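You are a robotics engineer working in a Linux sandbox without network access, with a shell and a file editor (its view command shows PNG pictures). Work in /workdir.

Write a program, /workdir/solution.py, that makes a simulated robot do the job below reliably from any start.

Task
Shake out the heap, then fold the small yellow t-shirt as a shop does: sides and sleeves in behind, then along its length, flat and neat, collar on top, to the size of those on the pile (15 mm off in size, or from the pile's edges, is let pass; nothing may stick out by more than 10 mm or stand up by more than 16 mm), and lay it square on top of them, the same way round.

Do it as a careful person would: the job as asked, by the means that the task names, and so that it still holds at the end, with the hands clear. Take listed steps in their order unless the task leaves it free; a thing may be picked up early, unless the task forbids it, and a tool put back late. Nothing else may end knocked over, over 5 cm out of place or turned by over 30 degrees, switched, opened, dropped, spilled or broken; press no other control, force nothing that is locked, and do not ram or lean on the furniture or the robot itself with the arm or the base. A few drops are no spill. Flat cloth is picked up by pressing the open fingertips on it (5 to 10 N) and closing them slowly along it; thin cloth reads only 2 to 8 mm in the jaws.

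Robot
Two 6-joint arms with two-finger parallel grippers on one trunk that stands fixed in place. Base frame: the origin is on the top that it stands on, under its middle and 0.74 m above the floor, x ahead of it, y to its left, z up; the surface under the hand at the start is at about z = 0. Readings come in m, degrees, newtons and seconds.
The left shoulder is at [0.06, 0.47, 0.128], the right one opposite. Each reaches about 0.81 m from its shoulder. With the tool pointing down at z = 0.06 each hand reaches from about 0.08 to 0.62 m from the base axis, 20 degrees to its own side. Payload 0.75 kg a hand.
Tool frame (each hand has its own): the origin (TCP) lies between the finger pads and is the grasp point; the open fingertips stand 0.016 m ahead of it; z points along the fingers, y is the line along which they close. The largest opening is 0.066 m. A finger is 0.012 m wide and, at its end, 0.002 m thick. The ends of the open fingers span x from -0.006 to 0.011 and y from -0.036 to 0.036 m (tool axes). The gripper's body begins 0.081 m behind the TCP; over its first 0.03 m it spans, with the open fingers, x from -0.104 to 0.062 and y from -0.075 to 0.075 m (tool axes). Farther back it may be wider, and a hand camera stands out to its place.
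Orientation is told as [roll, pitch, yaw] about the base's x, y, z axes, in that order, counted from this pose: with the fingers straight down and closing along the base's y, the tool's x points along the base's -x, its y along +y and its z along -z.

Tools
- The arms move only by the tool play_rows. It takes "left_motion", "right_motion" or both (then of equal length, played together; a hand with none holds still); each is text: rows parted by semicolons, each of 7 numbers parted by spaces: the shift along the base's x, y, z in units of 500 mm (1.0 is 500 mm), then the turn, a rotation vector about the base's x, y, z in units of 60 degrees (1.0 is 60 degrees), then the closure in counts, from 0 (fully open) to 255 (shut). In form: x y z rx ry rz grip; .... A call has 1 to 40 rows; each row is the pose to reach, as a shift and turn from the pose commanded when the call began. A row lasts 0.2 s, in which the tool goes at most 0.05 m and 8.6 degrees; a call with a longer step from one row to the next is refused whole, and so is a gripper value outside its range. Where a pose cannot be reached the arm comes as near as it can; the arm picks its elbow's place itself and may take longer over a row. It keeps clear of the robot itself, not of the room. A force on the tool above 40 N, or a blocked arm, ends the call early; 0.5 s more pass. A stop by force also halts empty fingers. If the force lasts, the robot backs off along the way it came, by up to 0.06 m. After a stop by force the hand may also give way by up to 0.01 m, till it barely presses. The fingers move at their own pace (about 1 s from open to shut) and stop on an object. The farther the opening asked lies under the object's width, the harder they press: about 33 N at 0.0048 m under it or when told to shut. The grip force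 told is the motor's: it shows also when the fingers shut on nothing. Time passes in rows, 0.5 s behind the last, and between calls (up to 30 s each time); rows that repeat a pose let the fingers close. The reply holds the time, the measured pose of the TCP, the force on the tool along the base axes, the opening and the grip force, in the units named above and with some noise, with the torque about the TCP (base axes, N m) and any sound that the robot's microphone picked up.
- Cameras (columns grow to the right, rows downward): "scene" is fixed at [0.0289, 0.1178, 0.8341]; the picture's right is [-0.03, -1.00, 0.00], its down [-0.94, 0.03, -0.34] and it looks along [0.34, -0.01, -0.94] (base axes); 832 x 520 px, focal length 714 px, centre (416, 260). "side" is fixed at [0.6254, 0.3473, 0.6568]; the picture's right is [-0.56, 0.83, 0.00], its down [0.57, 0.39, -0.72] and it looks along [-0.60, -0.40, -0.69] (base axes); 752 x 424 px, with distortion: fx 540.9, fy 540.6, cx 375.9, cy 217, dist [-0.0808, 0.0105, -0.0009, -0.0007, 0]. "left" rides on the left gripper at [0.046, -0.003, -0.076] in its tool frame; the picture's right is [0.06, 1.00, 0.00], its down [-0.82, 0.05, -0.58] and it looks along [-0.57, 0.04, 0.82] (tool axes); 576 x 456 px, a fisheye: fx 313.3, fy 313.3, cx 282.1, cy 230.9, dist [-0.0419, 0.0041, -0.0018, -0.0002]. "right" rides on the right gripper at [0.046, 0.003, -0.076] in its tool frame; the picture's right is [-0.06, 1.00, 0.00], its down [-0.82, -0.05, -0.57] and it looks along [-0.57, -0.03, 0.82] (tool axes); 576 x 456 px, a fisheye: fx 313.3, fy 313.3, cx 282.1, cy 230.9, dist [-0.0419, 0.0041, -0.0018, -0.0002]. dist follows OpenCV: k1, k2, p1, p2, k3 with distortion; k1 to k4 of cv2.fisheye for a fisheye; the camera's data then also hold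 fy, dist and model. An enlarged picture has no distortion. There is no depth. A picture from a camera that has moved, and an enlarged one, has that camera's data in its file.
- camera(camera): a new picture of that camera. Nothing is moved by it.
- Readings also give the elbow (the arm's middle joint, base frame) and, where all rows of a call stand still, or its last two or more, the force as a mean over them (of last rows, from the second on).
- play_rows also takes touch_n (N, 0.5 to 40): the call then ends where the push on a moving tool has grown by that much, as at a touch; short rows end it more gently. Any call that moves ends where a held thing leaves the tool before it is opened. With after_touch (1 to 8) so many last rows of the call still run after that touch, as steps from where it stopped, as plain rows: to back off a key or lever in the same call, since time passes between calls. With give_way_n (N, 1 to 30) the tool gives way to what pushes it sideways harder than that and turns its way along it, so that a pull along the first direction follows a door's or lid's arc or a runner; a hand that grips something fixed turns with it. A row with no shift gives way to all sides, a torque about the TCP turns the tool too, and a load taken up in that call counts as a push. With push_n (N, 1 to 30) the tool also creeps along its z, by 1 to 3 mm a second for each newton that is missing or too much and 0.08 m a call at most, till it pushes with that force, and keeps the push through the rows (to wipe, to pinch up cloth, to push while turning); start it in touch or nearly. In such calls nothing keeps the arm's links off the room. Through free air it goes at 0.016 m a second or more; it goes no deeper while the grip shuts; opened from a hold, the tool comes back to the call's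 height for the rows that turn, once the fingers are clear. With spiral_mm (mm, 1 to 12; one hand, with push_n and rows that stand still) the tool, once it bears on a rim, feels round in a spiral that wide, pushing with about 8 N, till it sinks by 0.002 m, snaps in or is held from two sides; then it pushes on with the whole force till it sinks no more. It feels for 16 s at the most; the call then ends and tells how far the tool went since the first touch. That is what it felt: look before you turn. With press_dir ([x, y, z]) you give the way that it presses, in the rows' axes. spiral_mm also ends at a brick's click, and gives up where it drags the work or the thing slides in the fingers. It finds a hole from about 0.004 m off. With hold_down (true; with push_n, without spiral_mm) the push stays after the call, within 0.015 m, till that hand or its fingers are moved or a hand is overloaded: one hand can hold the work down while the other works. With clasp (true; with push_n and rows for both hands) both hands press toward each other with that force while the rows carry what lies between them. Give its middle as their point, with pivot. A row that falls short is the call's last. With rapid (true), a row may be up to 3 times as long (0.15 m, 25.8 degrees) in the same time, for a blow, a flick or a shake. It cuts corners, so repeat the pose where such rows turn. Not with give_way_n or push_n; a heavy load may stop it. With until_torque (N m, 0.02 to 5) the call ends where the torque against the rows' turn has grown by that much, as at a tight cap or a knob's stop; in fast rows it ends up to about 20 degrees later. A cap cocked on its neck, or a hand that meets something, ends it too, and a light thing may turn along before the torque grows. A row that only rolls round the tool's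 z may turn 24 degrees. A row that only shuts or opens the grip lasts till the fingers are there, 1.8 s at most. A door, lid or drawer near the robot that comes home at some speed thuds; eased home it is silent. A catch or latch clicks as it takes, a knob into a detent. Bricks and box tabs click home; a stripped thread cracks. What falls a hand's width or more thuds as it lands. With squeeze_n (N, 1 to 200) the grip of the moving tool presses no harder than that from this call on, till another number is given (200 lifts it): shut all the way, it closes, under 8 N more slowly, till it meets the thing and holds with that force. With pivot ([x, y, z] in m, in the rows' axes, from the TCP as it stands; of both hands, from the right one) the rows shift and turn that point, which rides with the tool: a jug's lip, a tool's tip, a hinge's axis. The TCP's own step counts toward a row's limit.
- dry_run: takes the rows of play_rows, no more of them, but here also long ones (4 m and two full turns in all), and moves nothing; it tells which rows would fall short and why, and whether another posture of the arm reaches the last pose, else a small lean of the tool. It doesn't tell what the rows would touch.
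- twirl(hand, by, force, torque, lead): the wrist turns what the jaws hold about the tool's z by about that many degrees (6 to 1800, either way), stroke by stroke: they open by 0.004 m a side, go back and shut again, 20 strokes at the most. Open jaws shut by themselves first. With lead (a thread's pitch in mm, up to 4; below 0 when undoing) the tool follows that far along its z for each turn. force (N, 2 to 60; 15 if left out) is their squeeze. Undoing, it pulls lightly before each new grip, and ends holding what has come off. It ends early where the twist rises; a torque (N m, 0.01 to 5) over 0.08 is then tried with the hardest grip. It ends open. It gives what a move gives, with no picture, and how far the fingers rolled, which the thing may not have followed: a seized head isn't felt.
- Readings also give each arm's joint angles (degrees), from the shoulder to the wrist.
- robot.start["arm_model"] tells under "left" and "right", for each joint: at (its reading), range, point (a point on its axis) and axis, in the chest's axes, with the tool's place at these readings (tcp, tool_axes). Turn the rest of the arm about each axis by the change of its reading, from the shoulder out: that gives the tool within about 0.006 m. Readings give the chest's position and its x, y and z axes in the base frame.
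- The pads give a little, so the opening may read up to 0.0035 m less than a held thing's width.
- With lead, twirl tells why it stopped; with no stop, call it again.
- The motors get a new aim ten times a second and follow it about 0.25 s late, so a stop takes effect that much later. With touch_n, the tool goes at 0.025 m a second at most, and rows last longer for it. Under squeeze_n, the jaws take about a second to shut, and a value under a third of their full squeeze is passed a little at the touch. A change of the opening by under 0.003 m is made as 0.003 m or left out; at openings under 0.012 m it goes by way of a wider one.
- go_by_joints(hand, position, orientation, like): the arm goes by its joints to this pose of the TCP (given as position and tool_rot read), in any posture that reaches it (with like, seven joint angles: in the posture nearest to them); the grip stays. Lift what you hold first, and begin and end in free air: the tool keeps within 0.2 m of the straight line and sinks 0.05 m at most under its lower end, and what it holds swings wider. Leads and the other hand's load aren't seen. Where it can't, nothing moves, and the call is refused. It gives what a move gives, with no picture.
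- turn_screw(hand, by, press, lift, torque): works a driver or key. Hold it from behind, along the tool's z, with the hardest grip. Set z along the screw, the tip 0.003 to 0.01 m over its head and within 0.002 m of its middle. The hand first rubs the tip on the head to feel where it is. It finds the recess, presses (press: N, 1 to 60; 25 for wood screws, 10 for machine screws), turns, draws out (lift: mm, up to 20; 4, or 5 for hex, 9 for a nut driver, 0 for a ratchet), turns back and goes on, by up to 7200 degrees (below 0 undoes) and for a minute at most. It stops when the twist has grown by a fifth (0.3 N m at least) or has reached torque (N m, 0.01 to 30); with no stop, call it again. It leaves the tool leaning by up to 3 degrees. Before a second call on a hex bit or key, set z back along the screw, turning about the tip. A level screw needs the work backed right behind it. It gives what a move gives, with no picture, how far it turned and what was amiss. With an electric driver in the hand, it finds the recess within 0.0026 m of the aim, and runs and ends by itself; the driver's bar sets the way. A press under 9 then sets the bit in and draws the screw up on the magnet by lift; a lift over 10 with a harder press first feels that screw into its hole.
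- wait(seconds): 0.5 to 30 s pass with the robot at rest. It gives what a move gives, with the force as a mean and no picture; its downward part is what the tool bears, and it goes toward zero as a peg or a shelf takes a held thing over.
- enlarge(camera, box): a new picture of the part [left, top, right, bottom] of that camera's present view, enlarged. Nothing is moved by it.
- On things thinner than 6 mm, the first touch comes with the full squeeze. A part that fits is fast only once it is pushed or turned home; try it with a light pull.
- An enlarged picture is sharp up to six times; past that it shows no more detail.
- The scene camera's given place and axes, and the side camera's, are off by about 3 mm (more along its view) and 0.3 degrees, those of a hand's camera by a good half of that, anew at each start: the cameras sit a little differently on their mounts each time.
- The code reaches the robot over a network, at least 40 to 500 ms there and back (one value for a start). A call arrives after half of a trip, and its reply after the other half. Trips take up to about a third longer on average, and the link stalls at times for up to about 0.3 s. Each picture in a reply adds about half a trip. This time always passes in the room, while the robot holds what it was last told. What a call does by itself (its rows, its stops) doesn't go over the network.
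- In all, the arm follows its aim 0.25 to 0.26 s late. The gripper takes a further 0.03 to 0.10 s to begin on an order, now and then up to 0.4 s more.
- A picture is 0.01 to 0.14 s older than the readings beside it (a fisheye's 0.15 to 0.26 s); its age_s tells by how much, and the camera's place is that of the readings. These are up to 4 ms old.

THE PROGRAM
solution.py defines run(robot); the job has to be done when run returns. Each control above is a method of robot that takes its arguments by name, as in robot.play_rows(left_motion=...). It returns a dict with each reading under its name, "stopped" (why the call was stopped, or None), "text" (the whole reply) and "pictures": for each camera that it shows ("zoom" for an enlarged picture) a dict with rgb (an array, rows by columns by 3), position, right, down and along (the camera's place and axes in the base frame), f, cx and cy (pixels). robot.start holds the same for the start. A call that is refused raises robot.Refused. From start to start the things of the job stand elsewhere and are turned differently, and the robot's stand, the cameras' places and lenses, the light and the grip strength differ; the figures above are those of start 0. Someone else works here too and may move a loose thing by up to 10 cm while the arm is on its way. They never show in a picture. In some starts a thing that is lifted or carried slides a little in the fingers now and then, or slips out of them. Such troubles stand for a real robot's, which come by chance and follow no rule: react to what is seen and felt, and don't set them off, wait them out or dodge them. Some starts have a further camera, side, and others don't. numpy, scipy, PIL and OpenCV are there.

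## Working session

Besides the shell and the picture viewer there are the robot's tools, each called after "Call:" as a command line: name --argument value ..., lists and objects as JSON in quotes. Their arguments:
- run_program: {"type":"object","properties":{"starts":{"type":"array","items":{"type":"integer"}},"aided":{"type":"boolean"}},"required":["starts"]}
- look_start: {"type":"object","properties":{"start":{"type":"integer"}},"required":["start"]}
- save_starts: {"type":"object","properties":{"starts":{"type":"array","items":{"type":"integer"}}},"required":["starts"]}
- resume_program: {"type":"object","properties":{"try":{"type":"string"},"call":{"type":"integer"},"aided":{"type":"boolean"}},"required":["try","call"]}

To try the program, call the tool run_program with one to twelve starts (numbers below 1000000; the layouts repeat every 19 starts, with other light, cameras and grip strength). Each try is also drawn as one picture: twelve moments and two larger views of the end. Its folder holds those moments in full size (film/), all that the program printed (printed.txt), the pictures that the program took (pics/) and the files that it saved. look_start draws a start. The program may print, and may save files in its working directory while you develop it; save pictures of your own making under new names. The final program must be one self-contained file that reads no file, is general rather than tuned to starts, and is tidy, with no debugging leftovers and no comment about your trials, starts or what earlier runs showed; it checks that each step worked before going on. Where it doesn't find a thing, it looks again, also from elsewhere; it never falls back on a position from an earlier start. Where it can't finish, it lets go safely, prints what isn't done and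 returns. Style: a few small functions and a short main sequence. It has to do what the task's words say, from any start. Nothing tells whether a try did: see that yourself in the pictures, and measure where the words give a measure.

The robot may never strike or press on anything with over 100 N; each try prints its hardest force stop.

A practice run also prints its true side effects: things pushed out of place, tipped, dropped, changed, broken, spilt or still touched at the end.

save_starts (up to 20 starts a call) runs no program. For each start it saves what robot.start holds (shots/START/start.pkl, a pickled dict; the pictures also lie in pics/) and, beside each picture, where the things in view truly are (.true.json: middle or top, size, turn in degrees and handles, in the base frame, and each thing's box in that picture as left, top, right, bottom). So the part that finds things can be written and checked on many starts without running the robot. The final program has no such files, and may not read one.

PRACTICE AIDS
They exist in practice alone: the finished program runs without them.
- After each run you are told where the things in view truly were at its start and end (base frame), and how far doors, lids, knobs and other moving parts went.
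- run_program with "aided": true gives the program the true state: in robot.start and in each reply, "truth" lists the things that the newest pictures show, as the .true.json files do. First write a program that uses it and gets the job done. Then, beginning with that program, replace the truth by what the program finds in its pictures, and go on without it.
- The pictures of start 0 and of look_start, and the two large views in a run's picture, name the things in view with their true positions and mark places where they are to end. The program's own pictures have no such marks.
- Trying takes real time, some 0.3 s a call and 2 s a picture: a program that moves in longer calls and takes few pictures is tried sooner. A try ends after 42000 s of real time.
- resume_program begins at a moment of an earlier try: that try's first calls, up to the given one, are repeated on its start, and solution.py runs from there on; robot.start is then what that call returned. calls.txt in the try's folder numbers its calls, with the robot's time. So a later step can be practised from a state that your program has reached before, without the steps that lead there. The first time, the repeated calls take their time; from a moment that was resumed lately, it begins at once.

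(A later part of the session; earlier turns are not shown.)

```bash
cd /workdir; cat dev/job.py
```

```text
FIRST = {}


def see(arms, colour, z, cameras=('side', 'scene')):
    """The patch of that colour, whose edges lie at height z; a later camera overrules an earlier one."""
    mask = False
    for camera in cameras:
        if camera != 'side' or camera in arms.robot.start['pictures']:
            picture = arms.robot.camera(camera=camera)['pictures'][camera]
            plan, first = plan_view(picture, z), plan_view(FIRST.setdefault(camera, picture), z)
            in_view = ndimage.binary_erosion(ndimage.binary_fill_holes(plan.any(-1)), iterations=3)
            mask = np.where(in_view, colour(plan, first), mask)
    mask = largest(mask, mask)
    if not mask.any():
        raise Mishap(f'nothing {colour.__name__} is in sight')
    return Patch(mask)


def bounds(patch, facing):
    """The frame and the size of the smallest rectangle round the patch."""
    middle, _, angle = cv2.minAreaRect((patch.outline * 1000).astype('f4'))
    frame = np.array([*np.divide(middle, 1000), near_angle(angle, facing, 90)])
    return frame, np.ptp(within(frame, patch.outline), axis=0)


# ---------------------------------------------------------------- shaking out

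FLAT = np.array([0.515, 0.045, 0])         # where both hands reach both fold lines
LANE = np.array([(0.15, -0.08), (0.6, 0.22)])


def trail(arms, shirt, xy):
    """Hang the shirt from one point, shake it and draw it out; gives the end still held and the loose end."""
    h = 'left'
    high, dip, first = spot((0.27, 0.03), 0.58, -60), spot((0.27, 0.03), 0.48, -60), spot(LANE[0], 0.48, -60)
    for tries_left in 2, 1, 0:
        inward = GRID[(dist(GRID, xy) < 0.04) & (shirt.field < 0)].mean(0) - xy
        pinch(arms, {h: spot(xy, 0, near_angle(heading(inward) + 90, arms.azimuth(h, xy), 180))})
        arms.move({h: [spot((xy + shirt.middle) / 2, 0.25, -60), high]})
        arms.move({h: [dip, high, dip, high, high]}, 0.14, rapid=True)
        arms.move({h: [raised(first, 0.5), first, first, spot((0.1, 0.9) @ LANE, 0.06, -60), spot(LANE[1], 0.02, -60)]},
                  [0.04, 0.04, 0.04, 0.028, 0.014])
        if not arms.holds(h):
            raise Mishap('the cloth slipped from the fingers')
        shirt = see(arms, yellow, 0.004)
        xy = shirt.tip(dist(shirt.outline, LANE[1]))
        note('rope', dist(xy, LANE[1]))
        if dist(xy, LANE[1]) > 0.33 or not tries_left:
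            return LANE[1], xy
        let_go(arms, [h], 0.045)
        arms.move({h: [spot(LANE[1], 0.13, -60)]})


def spread(arms, left, right):
    """Take the shirt by two points, shake it out between the hands and lay it down away from the robot."""
    yaw = {h: 0 if arms.holds(h) else -90 * SIDE[h] for h in HANDS}
    def hold(span):
        return {h: spot((0, SIDE[h] * span / 2), 0, yaw[h]) for h in HANDS}
    start, above = np.array([*(left + right) / 2, near_angle(heading(left - right) - 90, 0)]), np.array([0.3, 0.06, 0])
    pinch(arms, {h: w for h, w in posed(hold(dist(left, right)), start).items() if not arms.holds(h)})
    carry(arms, hold(min(dist(left, right), 0.415)), [((start + above) / 2, 0.2)], 0.045)
    wide = hold(min(dist(left, right) + 0.03, 0.415))
    carry(arms, wide, [(above, 0.44)], 0.045)
    carry(arms, wide, [(above, 0.38, (0.07, 0)), (above, 0.45)] * 2 + [(above, 0.44)], 0.14, rapid=True)
    carry(arms, wide, [(above, z, (-0.15, 0)) for z in (0.4, 0.36, 0.33)] + [(above, 0.012, (0.24, 0))], [0.035] * 3 + [0.03])
    let_go(arms)
    park(arms)


def lift_hem(arms, frame, corners, z):
    """Raise the hem so that the collar falls out, and draw the shirt back to the folding place."""
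    hold = {h: spot(corners[h], 0, -90 * SIDE[h]) for h in HANDS}
    pinch(arms, posed(hold, frame), 0.028)
    carry(arms, hold, [(FLAT, 0.16, (0.21, 0)), (FLAT, 0.27, (0.28, 0)), (FLAT, 0.32, (0.37, 0)), (FLAT, z, (0.36, 0))])
    snap(arms, 'side')
    carry(arms, hold, [(FLAT, 0.2, (0.195, 0)), (FLAT, 0.05, (0.065, 0), (15, 0)), (FLAT, 0.008, (0.024, 0), (15, 0))], [0.04, 0.04, 0.025])
    let_go(arms, gap=0.025)
    carry(arms, hold, [(FLAT, 0.02, (-0.008, 0), (5, 0))], 0.015)
    park(arms)


def shake_out(arms):
    """Work until the shirt lies flat, front up, in the folding place; gives its shape and frame."""
    lifts = 0
    for _ in range(ROUNDS):
        shirt = see(arms, yellow, 0.004)
        (frame, match), (body, square) = SHIRT.fit(shirt), BODY.fit(shirt, range(-24, 25, 4))
        note('fit', frame, list(match.values()), body, list(square.values()), shirt.area)
        flat = min(match['collar'], match['shoulders']) > 0.7 and min(match['sides'], match['hem']) > 0.8
        face_down = flat and not front_up(arms, frame)
        if flat and not face_down and dist(frame[:2], FLAT[:2]) < 0.035 and abs(frame[2]) < 8:
            return shirt, frame
        if arms.reading['time_s'] > LIMIT: break
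        seen = within(body, shirt.outline)
        hem = {h: seen[np.argmax(seen @ [-1, SIDE[h]] - (seen[:, 0] > -0.3))] + (0.018, -0.018 * SIDE[h]) for h in HANDS}
        cuffs = [shirt.tip(shirt.outline @ toward(frame[2] - 75 * SIDE[h])) for h in HANDS]
        try:
            if face_down or square['sides'] > 0.75 and square['hem'] > 0.7 and shirt.area > 0.066:
                if not face_down and lifts < 2:
                    lifts += 1
                    lift_hem(arms, body, hem, 0.26 + 0.06 * lifts)
                    continue
                spread(arms, *trail(arms, shirt, placed(body, hem['right' if face_down else 'left'])))
            elif (match['collar'] + match['shoulders'] > 1.4 and abs(frame[2]) > 105 and shirt.area > 0.055
                  and dist(*cuffs) > 0.31 and all(arms.radius(h, xy) < 0.65 for h, xy in zip(HANDS, cuffs))):
                spread(arms, *cuffs)
            else:
                far = np.maximum(0, dist(shirt.outline, arms.shoulder['left'][:2]) - 0.6)
                spread(arms, *trail(arms, shirt, shirt.tip(dist(shirt.outline, shirt.outline.mean(0) + [0.1 * bool(_), 0]) - 3 * far, 0.013)))
        except Mishap as trouble:
            note('MISHAP', str(trouble))
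            let_go(arms, gap=0.05)
            park(arms)
        lifts = 0
    raise Mishap('the shirt would not lie flat')


# ---------------------------------------------------------------- folding

LENGTH, PILE_TOP = 0.205, 0.041


def fold_side(arms, shirt, frame, goal, s):
    """Lift the shirt along a fold line, so that the side and sleeve hang, and lay it down over them."""
    line = np.arange(-0.45, 0.03, 0.001)
    line = line[shirt.off(placed(frame, np.c_[line, 0 * line + s * FOLD[0]])) < 0]
    def hold(stretch):
        return {h: spot((a, s * b), 0, 0)
                for h, a, b in zip(HANDS[::s], (line[-1] - 0.022 + stretch, line[0] + 0.02 - stretch), FOLD)}
    def station(where, z, inward, tilt=0):
        return where, z, (0, -s * inward), (0, -s * tilt)
    pinch(arms, posed(hold(0), frame), 0.034)
    carry(arms, hold(0.004), [station(frame, 0.08, 0.055), station(goal, 0.16, 0.12)] + [station(goal, 0.176, 0.15)] * 2, 0.03)
    snap(arms, 'side')
    carry(arms, hold(0.004), [station(goal, 0.128, 0.122), station(goal, 0.05, 0.06, 10), station(goal, 0.008, 0.015, 15)], 0.02)
    let_go(arms, gap=0.022)
    carry(arms, hold(0.004), [station(goal, 0.016, -0.02, 15)], 0.015)
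    park(arms)
    return see(arms, yellow, 0.008)


def fold_sides(arms, shirt, frame):
    goal = np.array([FLAT[0], 0, 0])
    shirt = fold_side(arms, shirt, np.array([*placed(frame, (0, 0.003)), frame[2]]), goal, -1)
    edge = within(goal, shirt.outline)
    slope, offset = np.polyfit(*edge[(abs(edge[:, 0] + 0.21) < 0.15) & (edge[:, 1] < -0.03)].T, 1)
    frame = np.array([*placed(goal, (0, offset + FOLD[0] + 0.003)), np.degrees(slope + (FOLD[0] - FOLD[1]) / 0.33)])
    note('edge', frame)
    shirt = fold_side(arms, shirt, frame, frame, 1)
    strip, size = bounds(shirt, 0)
    note('strip', strip, size); profile(shirt, strip, (0.15, 0.08, 0, -0.08, -0.17))
    if abs(size[1] - 0.175) > 0.04 or size[0] < 0.36:
        raise Mishap('the sides are not folded in evenly')
    return strip, size


def fold_onto(arms, strip, size, pile):
    """Hang the strip from its middle and lay it on the pile, the hem half underneath."""
    def hold(half, lean=1):
        return {'left': spot((0, half), 0, -90, (0, -18 * lean)), 'right': spot((0, -half), 0, 90, (0, 42 * lean))}
    def station(ahead, z, tilt=0):
        return pile, PILE_TOP + z, (ahead, 0), (tilt, 0)
    crease, taut = np.array([*placed(strip, (size[0] / 2 - LENGTH, 0)), strip[2]]), hold(U + 0.002)
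    pinch(arms, posed(hold(U), crease))
    carry(arms, taut, [(crease, 0.285), station(0.135, 0.25), station(0.112, 0.225)])
    snap(arms, 'side')
    carry(arms, taut, [station(0.105, 0.185), station(0.058, 0.157), station(-0.011, 0.1, 5)], 0.022, trim=True)
    snap(arms, 'side')
    carry(arms, taut, [station(-0.056, 0.045, 10), station(-0.078, 0.015, 15)], 0.022, trim=True)
    snap(arms, 'side')
    let_go(arms, gap=0.022)
    carry(arms, taut, [station(-0.115, 0.028, 15)], 0.015, trim=True)
    carry(arms, hold(0.07, 0.6), [station(-0.115, 0.09, 5)])
    carry(arms, hold(0.12, 0), [station(-0.09, 0.14)])
    park(arms)


# ---------------------------------------------------------------- the pile

def find_pile(arms, colour, z, about=(0.36, 0.42)):
    """Look for the pile beside the mat, with the scene camera and then with the left hand's."""
    h = 'left'
    for cameras in ['side', 'scene'], [h], [h]:
        view = spot((0.13, 0.17), 0.2, -70) if 'scene' in cameras else spot((max(0.24, about[0] - 0.1), min(about[1], 0.48)), 0.27, 0)
        arms.move({h: [raised(arms.spot[h], 0.2), view, view]}, gap=JAWS)
        try:
            patch = see(arms, colour, z, cameras)
        except Mishap:
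            continue
        frame, match = FOLDED.fit(patch, range(-88, 89, 4))
        note('pile', cameras[-1], frame, list(match.values()), patch.area)
        if patch.area > 0.026 and np.mean(list(match.values())) > 0.7:
            return frame
        about = patch.middle
    raise Mishap('the pile is not to be found')


def draw_pile(arms, pile, goal):
    """Slide the pile, by pressing on its top, to where both hands reach it."""
    h = 'left'
    for _ in range(3):
        on = spot(pile, PILE_TOP + 0.003, -40)
        arms.move({h: [raised(on, 0.13), raised(on, 0.065), on]}, [0.048, 0.045, 0.01], JAWS)
        arms.move({h: [on] * 4}, push_n=7)
        arms.move({h: [spot(goal, on[2], on[3] + goal[2] - pile[2])] * 2}, 0.02, push_n=7)
        park(arms, [h])
        pile, match = FOLDED.fit(see(arms, green, 0.03), range(-88, 89, 4))
        note('drawn', pile, list(match.values()))
        if dist(pile[:2], goal[:2]) < 0.03 and abs(pile[2] - goal[2]) < 12:
            return pile
    raise Mishap('the pile would not slide')


def push_pile(arms, pile, goal, way):
    """Push the pile by its lowest shirt; way is the side pushed toward, in degrees from the collar."""
    def behind(frame, back, z=0.012):
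        facing = frame[2] + way
        return spot(frame[:2] - back * toward(facing), z, near_angle(facing, -45, 180), 32 * toward(facing))
    h, half = 'left', 0.085 if way else 0.094
    start, end = behind(pile, half + 0.03), behind(goal, half - 0.005)
    end[3] = start[3] + goal[2] - pile[2]
    off = end - spot(0.03 * toward(goal[2] + way), -0.015, 0)
    arms.move({h: [raised(arms.spot[h], 0.17), raised(start, 0.17), raised(start, 0.04), start]}, [0.048] * 3 + [0.015], JAWS)
    arms.move({h: [behind(pile, half), end, end, off, raised(off, 0.17)]}, [0.012, 0.016, 0.016, 0.02, 0.045])


def return_pile(arms, pile, home):
    ahead, left = within([*pile[:2], (pile[2] + home[2]) / 2], home[:2])
    if ahead > 0.2 * left:
        goal = np.array([*placed(pile, (ahead, 0)), pile[2]])
        push_pile(arms, pile, goal, 0)
        pile = goal
    push_pile(arms, pile, home, 90)
    note('home', find_pile(arms, yellow, 0.05, home), home)
    park(arms)


def main(arms):
    for h in HANDS:
        arms.jump(h, PARK[h])
    strip, size = fold_sides(arms, *shake_out(arms))
    finish(arms, strip)


def finish(arms, strip):
    home = find_pile(arms, green, 0.03)
    pile = draw_pile(arms, home, np.array([0.33, strip[1] + 0.19, 0]))
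    fold_onto(arms, *bounds(see(arms, yellow, 0.008), 0), pile)
    inspect(arms, pile)
    return_pile(arms, pile, home)
    see(arms, yellow, 0.052)
```

```bash
cd /workdir; cat dev/dbg.py dev/v1.py; cat dev/k1.py dev/fake.py dev/mont.py dev/tops.py dev/q5.py dev/util.py
```

```text
# ================================================================ DEBUG
import builtins, os, time, traceback
T0 = time.time()
try: START = int(os.getcwd().split('start')[-1].split('_')[0])
except ValueError: START = int(os.environ.get('START', 0))
def print(*a):
    with open('log.txt', 'a') as f: builtins.print(*a, file=f)
def note(*a):
    print('  ', *[x if isinstance(x, str) else str(np.round(x, 3).tolist()).replace(', ', ',') for x in a])
TRUTH = {}
class Spy:
    def __init__(s, robot):
        s.r, s.start, s.Refused, s.arms, s.n, s.shots, s.last = robot, robot.start, robot.Refused, None, 0, 0, None
        s.note(s.start)
        if 'arm_model' not in s.start or 'left_position' not in s.start:
            s.start = dict(robot.wait(seconds=0.5), arm_model={h: {'point': [0, [0.06, 0.47 * SIDE[h], 0]]} for h in HANDS})
            s.start['pictures'] = {c: robot.camera(camera=c)['pictures'][c] for c in ('scene', 'side')}
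    def note(s, r):
        for t in r.get('truth') or []:
            if 'yellow t-shirt' in t['name']: TRUTH['shirt'] = t
            if 'folded green' in t['name']: TRUTH['pile'] = t
            if 'folded orange' in t['name']: TRUTH['under'] = t
    def __getattr__(s, name):
        def call(**k):
            r = s.last = getattr(s.r, name)(**k); s.n += 1; s.note(r)
            if name in ('play_rows', 'go_by_joints'):
                tag = '/'.join(f.name for f in traceback.extract_stack()[-5:-1] if f.name not in ('play', 'move', 'run', 'main', 'carry', '<module>', '_run_code'))
                hs = [h for h in HANDS if h + '_motion' in k or k.get('hand') == h]
                extra = [l for l in r['text'].split('\n') if not l.startswith(('left_', 'right_', 'chest', 'time_s', 'stops so far', 'hardest press')) and 'joints allow' not in l]
                print(f"#{s.n} {r['time_s']:.1f}s/{time.time()-T0:.0f} {tag}", *[f"| {h[0]} {np.round(s.arms.spot[h][:3] * 1000).astype(int).tolist()} e{np.round(1000 * (r[h + '_position'] - s.arms.pose[h][0])).astype(int).tolist()} F{np.round(r[h + '_ft_force']).astype(int).tolist()} w{r[h + '_grip_width'] * 1000:.1f}".replace(', ', ',') for h in hs], *(['!!'] if any(extra) else []), *extra)
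            return r
        return call
_see = see
def see(arms, colour, z, cameras=('side', 'scene')):
    camera = cameras[-1]
    try:
        P = None
        P = _see(arms, colour, z, cameras)
        return P
    finally:
        s = arms.robot; im = plan_view(s.last['pictures'][camera], z)[:, :, ::-1].copy(); t = TRUTH.get('shirt')
        if t and colour is yellow:
            note('truth', t['own_corners'], 'neck', t['neck'], 'open', t['lies_open'], 'top', t['top_z'])
            for p, col in zip(t['own_corners'] + [t['neck']], [(0, 0, 255), (255, 0, 255), (255, 0, 0), (255, 255, 0), (0, 255, 0)]):
                cv2.circle(im, tuple(int(v) for v in to_map(p[:2])), 7, col, 2)
        if z > 0.02 and 'pile' in TRUTH:
            p = np.array([*TRUTH['pile']['centre'][:2], TRUTH['pile']['yaw'] + 90])
            note('truepile', p, 'under', within(p, TRUTH['under']['centre'][:2]) if 'under' in TRUTH else '', *(['BOX', within(p, np.array(t['corners'])[:, :2]), 'top', t['top_z']] if colour is yellow and t else []))
        if P is not None:
            for p in P.outline[::12]: cv2.circle(im, tuple(int(v) for v in to_map(p)), 1, (255, 255, 255), -1)
        x0 = 0 if P is not None and P.middle[1] > 0.27 else 260
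        im = im[30:630, x0:x0 + 620].copy(); cv2.putText(im, f'{s.n} ' + traceback.extract_stack()[-2].name, (5, 590), 0, 1.3, (0, 0, 255), 3)
        print(f'   top{s.shots:02d} (call {s.n})')
        cv2.imwrite(f'top{s.shots:02d}.jpg', im); s.shots += 1
def snap(arms, *cams):
    for c in cams:
        try:
            if c == 'side':
                p = np.mean([arms.spot[h][:3] for h in HANDS if arms.gap[h] == 0] or [[0.31, 0.2, 0.1]], 0) * [1, 1, 0.55]
                if 'side' not in TRUTH: TRUTH['side'] = arms.robot.camera(camera=c)['pictures'][c]
                size = np.array(TRUTH['side']['rgb'].shape[1::-1])
                uv = np.clip(project(TRUTH['side'], p), [150, 94], size - [150, 94])
                r = arms.robot.enlarge(camera=c, box=[int(v) for v in (*(uv - [150, 94]), *(uv + [150, 94]))])['pictures']['zoom']
            else:
                r = arms.robot.camera(camera=c)['pictures'][c]
            cv2.imwrite(f'snap{arms.robot.n:03d}.jpg', r['rgb'][:, :, ::-1])
        except (arms.robot.Refused, KeyError): pass
def true_face_up(frame):
    c = np.array(TRUTH['shirt']['own_corners'])[:, :2]
    return within(frame, c[3])[1] > within(frame, c[2])[1]
def touch_pictures(arms, spots):
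    if traceback.extract_stack()[-3].name in ('lift_hem', 'fold_side', 'fold_onto'):
        for h in spots: arms.robot.camera(camera=h)
        note('touch', traceback.extract_stack()[-3].name, arms.robot.n)
def profile(patch, frame, aheads):
    q = within(frame, patch.outline); t = TRUTH.get('shirt')
    edges = [[f(q[abs(q[:, 0] - a) < 0.004, 1], initial=0) for f in (np.max, np.min)] for a in aheads]
    note('profile', edges, *(['neck', within(frame, t['neck'][:2]), 'own', within(frame, np.array(t['own_corners'])[:, :2])] if t else []))
def zoom(arms, c, p, w, name):
    cam = arms.robot.start['pictures'][c]; size = np.array(cam['rgb'].shape[1::-1])
    half = np.minimum(w / 2 * cam['f'] / dist(p, cam['position']), size[0] / 2) * size / size[0]
    uv = np.clip(project(cam, p), half, size - half)
    r = arms.robot.enlarge(camera=c, box=[int(v) for v in (*(uv - half), *(uv + half))])['pictures']['zoom']
    cv2.imwrite(f'{name}_{c}{arms.robot.n:03d}.jpg', r['rgb'][:, :, ::-1])
def inspect(arms, pile):
    packet = see(arms, yellow, 0.052)
    q = within(pile, packet.outline)
    note('packet', *bounds(packet, 0), q.min(0), q.max(0)); profile(packet, pile, (0.06, 0, -0.07))
    for c in 'scene', 'side': zoom(arms, c, [*pile[:2], 0.05], 0.42, 'pack')

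V = START // 19
ROUNDS, LIMIT = 14, 400
FOLD = [(0.081, 0.081), (0.082, 0.075)][V % 2]
U = [0.046, 0.052][V // 2 % 2]
def front_up(arms, frame):
    zoom(arms, 'scene', [*placed(frame, (-0.03, 0)), 0], 0.24, 'face')
    note('FACE', str(true_face_up(frame)), frame)
    return true_face_up(frame)
def run(robot):
    robot = Spy(robot)
    arms = robot.arms = Arms(robot)
    try:
        main(arms)
    except Mishap as e:
        note('MISHAP', str(e))
from fake import *
A=setup(2)
P=S.see(A,S.yellow,.004)
S.spread(A,S.trail(A,P,P.tip(-P.outline[:,0]))[0],np.array([.26,-.01]))
S.spread(A,S.trail(A,flat(S.FLAT),np.array([.148,-.082]))[0],np.array([.26,-.01]))
S.spread(A,np.array([.53,.26]),np.array([.28,-.03]))
S.spread(A,np.array([.28,.17]),np.array([.54,-.14]))
f=np.array([.65,.06,2]); S.lift_hem(A,f,{'left':(-.367,.127),'right':(-.367,-.127)},.38)
g=np.array([.515,-.0,0])
S.fold_side(A,flat(S.FLAT),S.FLAT,g,-1); S.fold_side(A,flat(g),g,g,1)
pile=np.array([.33,.205,0])
S.fold_onto(A,np.array([.32,-.005,0]),np.array([.39,.175]),pile)
S.inspect(A,pile); S.profile(flat(g),g,(0,-.1))
try: S.find_pile(A,S.green,.03)
except S.Mishap: pass
try: S.draw_pile(A,np.array([.3,.45,-12]),pile)
except S.Mishap: pass
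S.ROUNDS=2; S.LIMIT=1e9
try: S.shake_out(A)
except S.Mishap: pass
S.find_pile=lambda *a:0
for home in [(.339,.412,-35),(.398,.424,26),(.3,.453,-12),(.417,.479,1)]:
    S.return_pile(A,pile,np.array(home))
print(''.join(l for l in open('log.txt') if '!!' in l), A.reading['time_s'])
"""Kinematic stand-in: checks row limits; prints lean, roll and hand gaps."""
import sys,pickle,os,builtins
sys.path.insert(0,'/workdir')
import numpy as np
from scipy.spatial.transform import Rotation as Rot
import solution as S
class Fake:
    class Refused(Exception): pass
    def __init__(s,i):
        s.start=pickle.load(open(f'/workdir/shots/{i}/start.pkl','rb')); s.st={k:v for k,v in s.start.items() if k!='pictures'}; s.st['text']=''
    def get(s,h): return np.array(s.st[h+'_position']),Rot.from_euler('xyz',s.st[h+'_tool_rot'],degrees=True)
    def put(s,h,p,r): s.st[h+'_position']=list(p); s.st[h+'_tool_rot']=list(r.as_euler('xyz',degrees=True))
    def go_by_joints(s,hand,position,orientation,**k):
        s.put(hand,position,Rot.from_euler('xyz',orientation,degrees=True)); return dict(s.st)
    def wait(s,seconds): return dict(s.st)
    def play_rows(s,rapid=False,**k):
        notes={}
        for h in S.HANDS:
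            if h+'_motion' not in k: continue
            p0,r0=pp,pr=s.get(h); rows=k[h+'_motion'].split(';'); assert len(rows)<=40
            sh=np.array([.06,.47*S.SIDE[h],.128])
            for row in rows:
                v=np.array(row.split(),float); p=p0+v[:3]*.5; r=Rot.from_rotvec(v[3:6]*60,degrees=True)*r0
                m=3 if rapid else 1
                assert np.linalg.norm(p-pp)<=.05*m and np.degrees((r*pr.inv()).magnitude())<=8.6*m and 0<=v[6]<=255
                body=p+r.apply([[x,y,.081] for x in(.104,-.062) for y in(-.075,.075)])
                if body[:,2].min()<0.0: notes[h+' body z']=round(body[:,2].min(),3)
                if np.linalg.norm(p-sh)>.76: notes[h+' far']=round(np.linalg.norm(p-sh),3)
                z=r.apply([0,0,-1]); yaw=(S.tilted(S.unit(z[:2])*np.degrees(np.arccos(min(1,-z[2])))).inv()*r).as_rotvec(degrees=True)[2]
                rel=S.near_angle(yaw-S.heading(p-sh),0)
                wr=p+r.apply([0,0,.2])-sh
                if np.hypot(*wr[:2])<.165: notes[h+' wrist']=round(np.hypot(*wr[:2]),3)
                if abs(rel)>135: notes[h+' roll']=round(rel)
                pp,pr=p,r
            s.put(h,p,r); s.st[h+'_grip_width']=max(.003,.066*(1-v[6]/255))
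        s.st['time_s']+=.2*len(rows)+.7
        return dict(s.st,text=str(notes) if notes else '')
    def enlarge(s,camera,box): return {'pictures':{'zoom':s.start['pictures'][camera]}}
    def camera(s,camera): return {'pictures':{camera:s.start['pictures'][camera]}}
def setup(i=6):
    os.makedirs('/tmp/fk',exist_ok=True); os.chdir('/tmp/fk'); open('log.txt','w')
    r=S.Spy(Fake(i)); A=r.arms=S.Arms(r)
    for h in S.HANDS: A.jump(h,S.PARK[h])
    return A
def poly(pts):
    import cv2
    m=np.zeros(S.GRID.shape[:2],'u1'); cv2.fillPoly(m,[S.to_map(pts).astype('i4')],1); return S.Patch(m>0)
def flat(frame):
    h=S.SHIRT.points[:len(S.SHIRT.points)//2]; return poly(S.placed(frame,np.vstack([h,h[::-1]*[1,-1]])))
def rect(frame,a0,a1,w=.09): return poly(S.placed(frame,[(a0,w),(a1,w),(a1,-w),(a0,-w)]))
import sys,cv2,numpy as np
def mont(files,out,cols=2,w=832,h=None):
    ims=[]
    for f in files:
        im=cv2.imread(f) if isinstance(f,str) else f
        hh=h or int(w*520/832)
        s=min(w/im.shape[1],hh/im.shape[0])
        im=cv2.resize(im,(int(im.shape[1]*s),int(im.shape[0]*s)),interpolation=cv2.INTER_AREA if s<1 else cv2.INTER_CUBIC)
        c=np.zeros((hh,w,3),np.uint8); c[:im.shape[0],:im.shape[1]]=im
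        if isinstance(f,str): cv2.putText(c,f.replace('runs/','').replace('/pics','').replace('.png','').replace('.jpg','').replace('start','s'),(3,13),0,0.45,(0,255,0),1)
        ims.append(c)
    while len(ims)%cols: ims.append(ims[0]*0)
    cv2.imwrite(out,np.vstack([np.hstack(ims[i:i+cols]) for i in range(0,len(ims),cols)]))
if __name__=='__main__':
    wh=sys.argv[2].split('x')
    mont(sys.argv[3:],'/workdir/dev/m.png',int(sys.argv[1]),int(wh[0]),int(wh[1]) if len(wh)>1 else None)
import sys,glob,cv2,numpy as np
from mont import mont
# usage: RUN W [glob] [starts,comma]   one row per start
run=sys.argv[1]; w=int(sys.argv[2]); pat=sys.argv[3] if len(sys.argv)>3 else 'top*.jpg'
num=lambda d:int(d.split('start')[1].split('_')[0])
ds=sorted(glob.glob(f'runs/{run}_start*'),key=num)
if len(sys.argv)>4: ds=[d for d in ds if str(num(d)) in sys.argv[4].split(',')]
fs=[f for f in (sorted(glob.glob(d+'/'+pat)) for d in ds) if f]
n=max(map(len,fs))
im=cv2.imread(fs[0][0]); h=int(w*im.shape[0]/im.shape[1])
blank=np.zeros((h,w,3),'u1')
mont([f[i] if i<len(f) else blank for f in fs for i in range(n)],'/workdir/dev/m.png',n,w,h)
import sys,glob,re,numpy as np,cv2
from mont import mont
run=sys.argv[1]; rows=[[],[],[]]
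num=lambda d:int(d.split('start')[1].split('_')[0])
for d in sorted(glob.glob(f'runs/{run}_start*'),key=num):
    L=open(d+'/log.txt').read().split('\n')
    for i,l in enumerate(L):
        if l.startswith('   strip'):
            tops=[x.split()[0] for x in L[:i] if x.startswith('   top')][-3:]
            for r,t in zip(rows,tops):
                im=cv2.imread(f'{d}/{t}.jpg')[110:600,100:600] if r is rows[0] else cv2.imread(f'{d}/{t}.jpg')[110:600,270:520]
                im=im.copy(); cv2.putText(im,str(num(d)),(5,25),0,1,(0,255,0),2); r.append(im)
cols=[np.vstack([a,np.hstack([b,c])]) for a,b,c in zip(*rows)]
mont(cols,'dev/m.png',6,266,521)
import json,cv2,glob,numpy as np
def load(f):
    c=json.load(open(f[:-4]+'.json'))
    c={k:(np.array(v) if isinstance(v,list) else v) for k,v in c.items()}
    c['rgb']=cv2.imread(f)[:,:,::-1].copy(); return c
def pics(run,s,cam): return sorted(glob.glob(f'/workdir/runs/{run}_start{s}/pics/*_{cam}.png'))
```

```bash
cd /workdir; ls runs | tail -30; python3 dev/mont.py 4 400 runs/015_start{77009,17,680,500}/pack_scene*.jpg runs/015_start{77009,17,680,500}/pack_side*.jpg; cat runs/015_start77009/log.txt | tail -70 | cut -c1-220
```

```text
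012_start40
012_start46
012_start8
013_start228
013_start248
013_start268
013_start288
013_start308
013_start328
013_start349
013_start369
013_start389
013_start409
013_start431
013_start453
014_start369
014_start409
014_start431
015_start17
015_start460
015_start480
015_start500
015_start521
015_start542
015_start562
015_start582
015_start603
015_start664
015_start680
015_start77009
#89 202.3s/2011 fold_side | l [141,75,176] e[1,-4,-14] F[2,-8,0] w2.6 | r [483,68,176] e[-1,1,-35] F[10,14,2] w4.0
#91 205.7s/2059 fold_side | l [141,-60,8] e[1,4,-5] F[-3,12,4] w2.9 | r [483,-67,8] e[-7,9,-10] F[8,9,8] w4.0
#92 206.7s/2072 fold_sides/fold_side/let_go | l [141,-60,8] e[1,4,-5] F[2,0,11] w20.0 | r [483,-67,8] e[-7,9,-8] F[8,8,8] w21.1
#93 207.9s/2089 fold_side | l [141,-95,16] e[1,5,-14] F[1,3,4] w22.0 | r [483,-102,16] e[-5,5,-15] F[8,8,4] w21.3
#94 212.7s/2107 fold_side/park | l [280,470,200] e[-5,-1,-7] F[-3,0,-4] w21.8 | r [200,-300,200] e[1,2,-8] F[2,4,3] w22.0
#95 213.5s/2108 fold_sides/fold_side/park/jump | l [280,470,200] e[-3,-1,-5] F[-4,0,-4] w21.8
#96 214.3s/2108 fold_sides/fold_side/park/jump | r [200,-300,200] e[-1,-1,-7] F[0,0,-4] w22.0
   truth [[0.137,0.122,0.01],[0.142,-0.021,0.002],[0.428,0.002,0.001],[0.419,0.199,0.009]] neck [0.504,-0.022,0.002] open 0.75 top 0.026
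   top08 (call 98)
   edge [0.515,-0.041,-4.411]
#99 219.4s/2119 fold_side/pinch | l [490,43,3] e[0,1,1] F[-1,2,9] w33.9 | r [157,62,3] e[2,-2,-4] F[2,1,3] w33.9
   touch fold_side 101
#102 225.6s/2213 fold_sides/fold_side/pinch | l [490,43,3] e[2,2,0] F[-3,3,8] w3.3 | r [157,62,3] e[2,-1,-6] F[-1,-6,8] w5.1
#103 228.6s/2253 fold_side | l [483,-107,176] e[-2,1,-33] F[4,-6,0] w2.0 | r [141,-87,176] e[2,2,-17] F[1,8,0] w4.6
#105 232.1s/2318 fold_side | l [493,28,8] e[-4,-2,-6] F[-6,7,3] w2.0 | r [152,47,8] e[3,-4,-10] F[-2,-8,5] w4.6
#106 233.3s/2342 fold_sides/fold_side/let_go | l [493,28,8] e[-4,-4,-6] F[-1,-2,4] w20.9 | r [152,47,8] e[3,-4,-11] F[0,0,7] w20.9
#107 234.6s/2362 fold_side | l [496,63,16] e[-11,-12,-14] F[12,-12,4] w21.1 | r [154,82,16] e[3,-5,-17] F[-3,-10,0] w21.8
#108 238.6s/2379 fold_side/park | l [280,470,200] e[1,-1,-4] F[4,0,2] w22.0 | r [200,-300,200] e[1,3,-11] F[3,3,2] w21.6
#109 239.4s/2379 fold_sides/fold_side/park/jump | l [280,470,200] e[0,0,-4] F[3,-1,0] w22.0
#110 240.2s/2380 fold_sides/fold_side/park/jump | r [200,-300,200] e[-2,-1,-7] F[-1,0,-3] w21.6
   truth [[0.125,0.029,0.002],[0.135,0.002,0.002],[0.384,0.013,0.001],[0.398,-0.047,0.005]] neck [0.494,-0.045,0.002] open 0.5 top 0.031
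   top09 (call 112)
   strip [0.312,-0.03,-7.199] [0.392,0.174]
   profile [[0.085,-0.074],[0.082,-0.08],[0.082,-0.087],[0.085,-0.073],[0.081,-0.06]] neck [0.182,0.008] own [[-0.193,0.035],[-0.18,0.01],[0.066,0.052],[0.087,-0.006]]
#113 244.1s/2384 finish/find_pile | l [130,170,200] e[0,3,-5] F[-2,6,-3] w65.6
   truepile [0.373,0.451,-13.0] under [0.003,0.004]
   top10 (call 115)
   pile scene [0.374,0.448,-12.246] [1.0,1.0,1.0] 0.03
#116 247.9s/2388 finish/draw_pile | l [374,448,44] e[1,0,0] F[2,-1,2] w65.6
#117 249.3s/2390 finish/draw_pile | l [374,448,44] e[1,1,-8] F[0,1,6] w65.6
#118 253.1s/2397 finish/draw_pile | l [330,160,44] e[7,9,-10] F[-3,7,9] w66.0
#119 255.7s/2400 draw_pile/park | l [280,470,200] e[2,-1,-13] F[4,-1,1] w65.6
#120 256.6s/2401 finish/draw_pile/park/jump | l [280,470,200] e[-2,0,-8] F[0,-1,-4] w65.6
   truepile [0.33,0.168,0.0] under [0.006,0.006]
   top11 (call 122)
   drawn [0.328,0.165,0.492] [1.0,1.0,1.0]
   truth [[0.125,0.029,0.002],[0.135,0.002,0.002],[0.384,0.013,0.001],[0.398,-0.047,0.005]] neck [0.494,-0.045,0.002] open 0.5 top 0.031
   top12 (call 124)
#125 262.1s/2420 fold_onto/pinch | l [309,17,3] e[0,0,2] F[0,-1,9] w40.7 | r [298,-75,3] e[0,0,0] F[0,-1,5] w40.5
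   touch fold_onto 127
#128 264.9s/2486 finish/fold_onto/pinch | l [309,17,3] e[1,-1,2] F[-1,-1,7] w3.3 | r [298,-75,3] e[2,2,-2] F[-3,-4,9] w4.0
#129 269.5s/2587 fold_onto | l [439,214,266] e[3,-1,-14] F[10,-6,4] w3.1 | r [440,118,266] e[1,5,-16] F[-4,-4,-2] w3.7
#131 272.2s/2642 fold_onto | l [313,214,155] e[0,0,-8] F[6,-4,1] w3.1 | r [316,112,157] e[-1,4,-29] F[6,12,0] w3.7
#133 274.3s/2703 fold_onto | l [250,213,64] e[-1,1,-4] F[4,-5,-1] w3.1 | r [252,112,85] e[-1,3,-22] F[3,9,-1] w3.7
#135 275.6s/2737 finish/fold_onto/let_go | l [250,213,64] e[-2,2,-4] F[3,-4,0] w22.0 | r [252,112,85] e[0,3,-22] F[3,8,-1] w21.8
#136 276.8s/2762 fold_onto | l [214,210,73] e[1,1,-5] F[3,-5,-2] w22.0 | r [214,113,91] e[1,2,-25] F[2,8,-2] w21.8
#137 278.1s/2784 fold_onto | l [212,234,131] e[-4,4,-8] F[0,-1,-4] w22.0 | r [214,94,131] e[-1,0,-14] F[-3,-8,0] w21.8
#138 279.4s/2785 fold_onto | l [237,284,181] e[-4,2,-6] F[-3,3,-4] w22.0 | r [239,44,181] e[0,4,-19] F[-1,-6,-3] w21.8
#139 282.7s/2787 fold_onto/park | l [280,470,200] e[-2,-1,-5] F[-3,-1,-4] w22.0 | r [200,-300,200] e[0,5,-8] F[3,3,2] w21.8
#140 283.5s/2788 finish/fold_onto/park/jump | l [280,470,200] e[-2,0,-5] F[-2,1,-1] w22.0
#141 284.3s/2788 finish/fold_onto/park/jump | r [200,-300,200] e[-1,0,-6] F[0,1,-3] w21.8
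   truth [[0.391,0.266,0.035],[0.362,0.124,0.042],[0.301,0.136,0.046],[0.378,0.177,0.042]] neck [0.413,0.156,0.042] open 0.32 top 0.085
   truepile [0.33,0.168,0.0] under [0.006,0.006] BOX [[-0.099,-0.095],[0.056,-0.102],[0.066,0.101],[-0.09,0.072]] top 0.085
   top13 (call 143)
   packet [0.32,0.168,-1.548] [0.208,0.219] [-0.112,-0.107] [0.097,0.111]
   profile [[0.106,-0.101],[0.104,-0.107],[0.081,-0.102]] neck [0.085,-0.01] own [[0.064,0.1],[0.034,-0.042],[-0.027,-0.029],[0.05,0.011]]
#146 290.5s/2805 return_pile/push_pile | l [329,50,12] e[-4,3,-6] F[-5,9,1] w66.0
#147 296.9s/2890 return_pile/push_pile | l [350,341,170] e[0,1,-12] F[0,0,-4] w66.0
#148 299.3s/2891 return_pile/find_pile | l [130,170,200] e[1,0,-7] F[0,-1,-1] w66.0
   truth [[0.423,0.558,0.034],[0.392,0.418,0.042],[0.331,0.431,0.046],[0.408,0.47,0.042]] neck [0.443,0.449,0.042] open 0.32 top 0.085
   truepile [0.36,0.462,-1.0] under [0.005,-0.003] BOX [[-0.098,-0.095],[0.063,-0.095],[0.066,0.102],[-0.089,0.073]] top 0.085
   top14 (call 150)
   pile scene [0.335,0.446,-98.794] [0.972,0.583,0.643] 0.034
   home [0.335,0.446,-98.794] [0.374,0.448,-12.246]
#151 302.4s/2895 return_pile/park | l [280,470,200] e[-5,-1,-6] F[-4,0,-2] w66.0 | r [200,-300,200] e[-1,0,-6] F[0,0,-3] w21.8
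#152 303.2s/2895 finish/return_pile/park/jump | l [280,470,200] e[-4,-1,-5] F[-4,0,-4] w66.0
#153 304.0s/2896 finish/return_pile/park/jump | r [200,-300,200] e[-1,0,-6] F[1,1,-3] w21.8
   truth [[0.423,0.558,0.034],[0.392,0.418,0.042],[0.331,0.431,0.046],[0.408,0.47,0.042]] neck [0.443,0.449,0.042] open 0.32 top 0.085
   truepile [0.36,0.462,-1.0] under [0.005,-0.003] BOX [[-0.098,-0.095],[0.063,-0.095],[0.066,0.102],[-0.089,0.073]] top 0.085
   top15 (call 155)
```

View /workdir/dev/m.png

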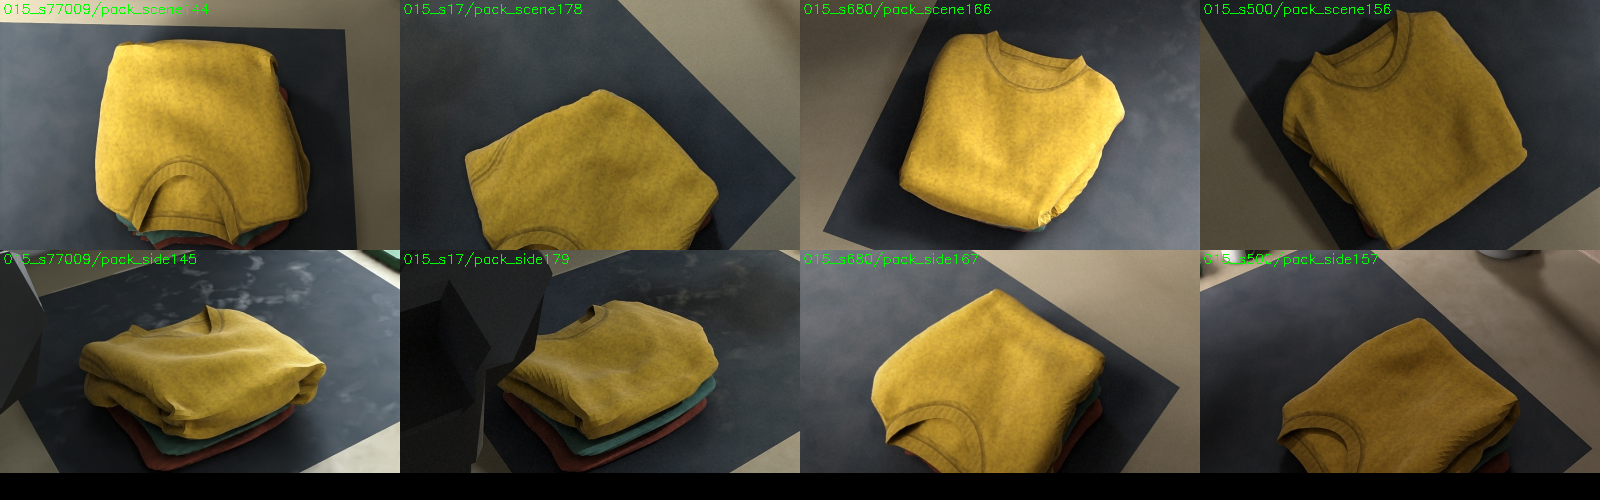

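```bash
cd /workdir
cat dev/q6.py; ls runs/015_start77009/pics | head -80 | tr '\n' ' '; cat runs/015_start77009/pics/$(ls runs/015_start77009/pics | grep left.json | tail -1)
```

```text
import glob,json,numpy as np,sys,cv2
sys.path.insert(0,'/workdir'); import solution as S
from util import load
from mont import mont
ims=[]
for st in sys.argv[1:]:
    fs=sorted(glob.glob(f'runs/015_start{st}/pics/*.png'))
    hands=[f for f in fs if ('left' in f or 'right' in f) and '/000' not in f]
    pairs=[(a,b) for a,b in zip(hands,hands[1:]) if 'left' in a and 'right' in b][-3:]
    for p in pairs:
        sc=[f for f in fs if 'scene' in f and f<p[0]][-1]
        P=S.Patch(S.yellow(S.plan_view(load(sc),0.004)))
        for f in p:
            c=load(f); im=S.plan_view(c,0.004)[:,:,::-1].copy()
            for q in P.outline[::6]: cv2.circle(im,tuple(int(v) for v in S.to_map(q)),2,(255,255,255),-1)
            ims.append(im[130:650,360:880])
mont(ims,'dev/m.png',6,266,266)
000_left.json 000_left.png 000_right.json 000_right.png 000_scene.json 000_scene.png 000_side.json 000_side.png 003_side.json 003_side.png 004_scene.json 004_scene.png 013_side.json 013_side.png 014_scene.json 014_scene.png 029_side.json 029_side.png 030_scene.json 030_scene.png 039_side.json 039_side.png 040_scene.json 040_scene.png 054_side.json 054_side.png 055_scene.json 055_scene.png 070_side.json 070_side.png 071_scene.json 071_scene.png 073_left.json 073_left.png 074_right.json 074_right.png 078_side.json 078_side.png 079_zoom.json 079_zoom.png 088_side.json 088_side.png 089_scene.json 089_scene.png 091_left.json 091_left.png 092_right.json 092_right.png 096_zoom.json 096_zoom.png 104_side.json 104_side.png 105_scene.json 105_scene.png 106_zoom.json 106_zoom.png 108_right.json 108_right.png 109_left.json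 109_left.png 113_zoom.json 113_zoom.png 121_side.json 121_side.png 122_scene.json 122_scene.png 124_left.json 124_left.png 125_right.json 125_right.png 129_zoom.json 129_zoom.png 136_side.json 136_side.png 137_scene.json 137_scene.png 139_side.json 139_side.png 140_scene.json 140_scene.png {"position": [0.3158, 0.089, 0.078], "right": [0.9975, -0.0676, -0.0216], "down": [-0.0235, -0.6025, 0.7978], "along": [-0.0669, -0.7953, -0.6025], "f": 313.3, "cx": 282.1, "cy": 230.9, "fy": 313.3, "dist": [-0.0419, 0.0041, -0.0018, -0.0002], "model": "fisheye", "age_s": 0.201}
```

```bash
cd /workdir; python3 dev/mont.py 4 400x317 runs/015_start77009/pics/{091_left,092_right,108_right,109_left,073_left,074_right,124_left,125_right}.png
```

```text
(no output)
```

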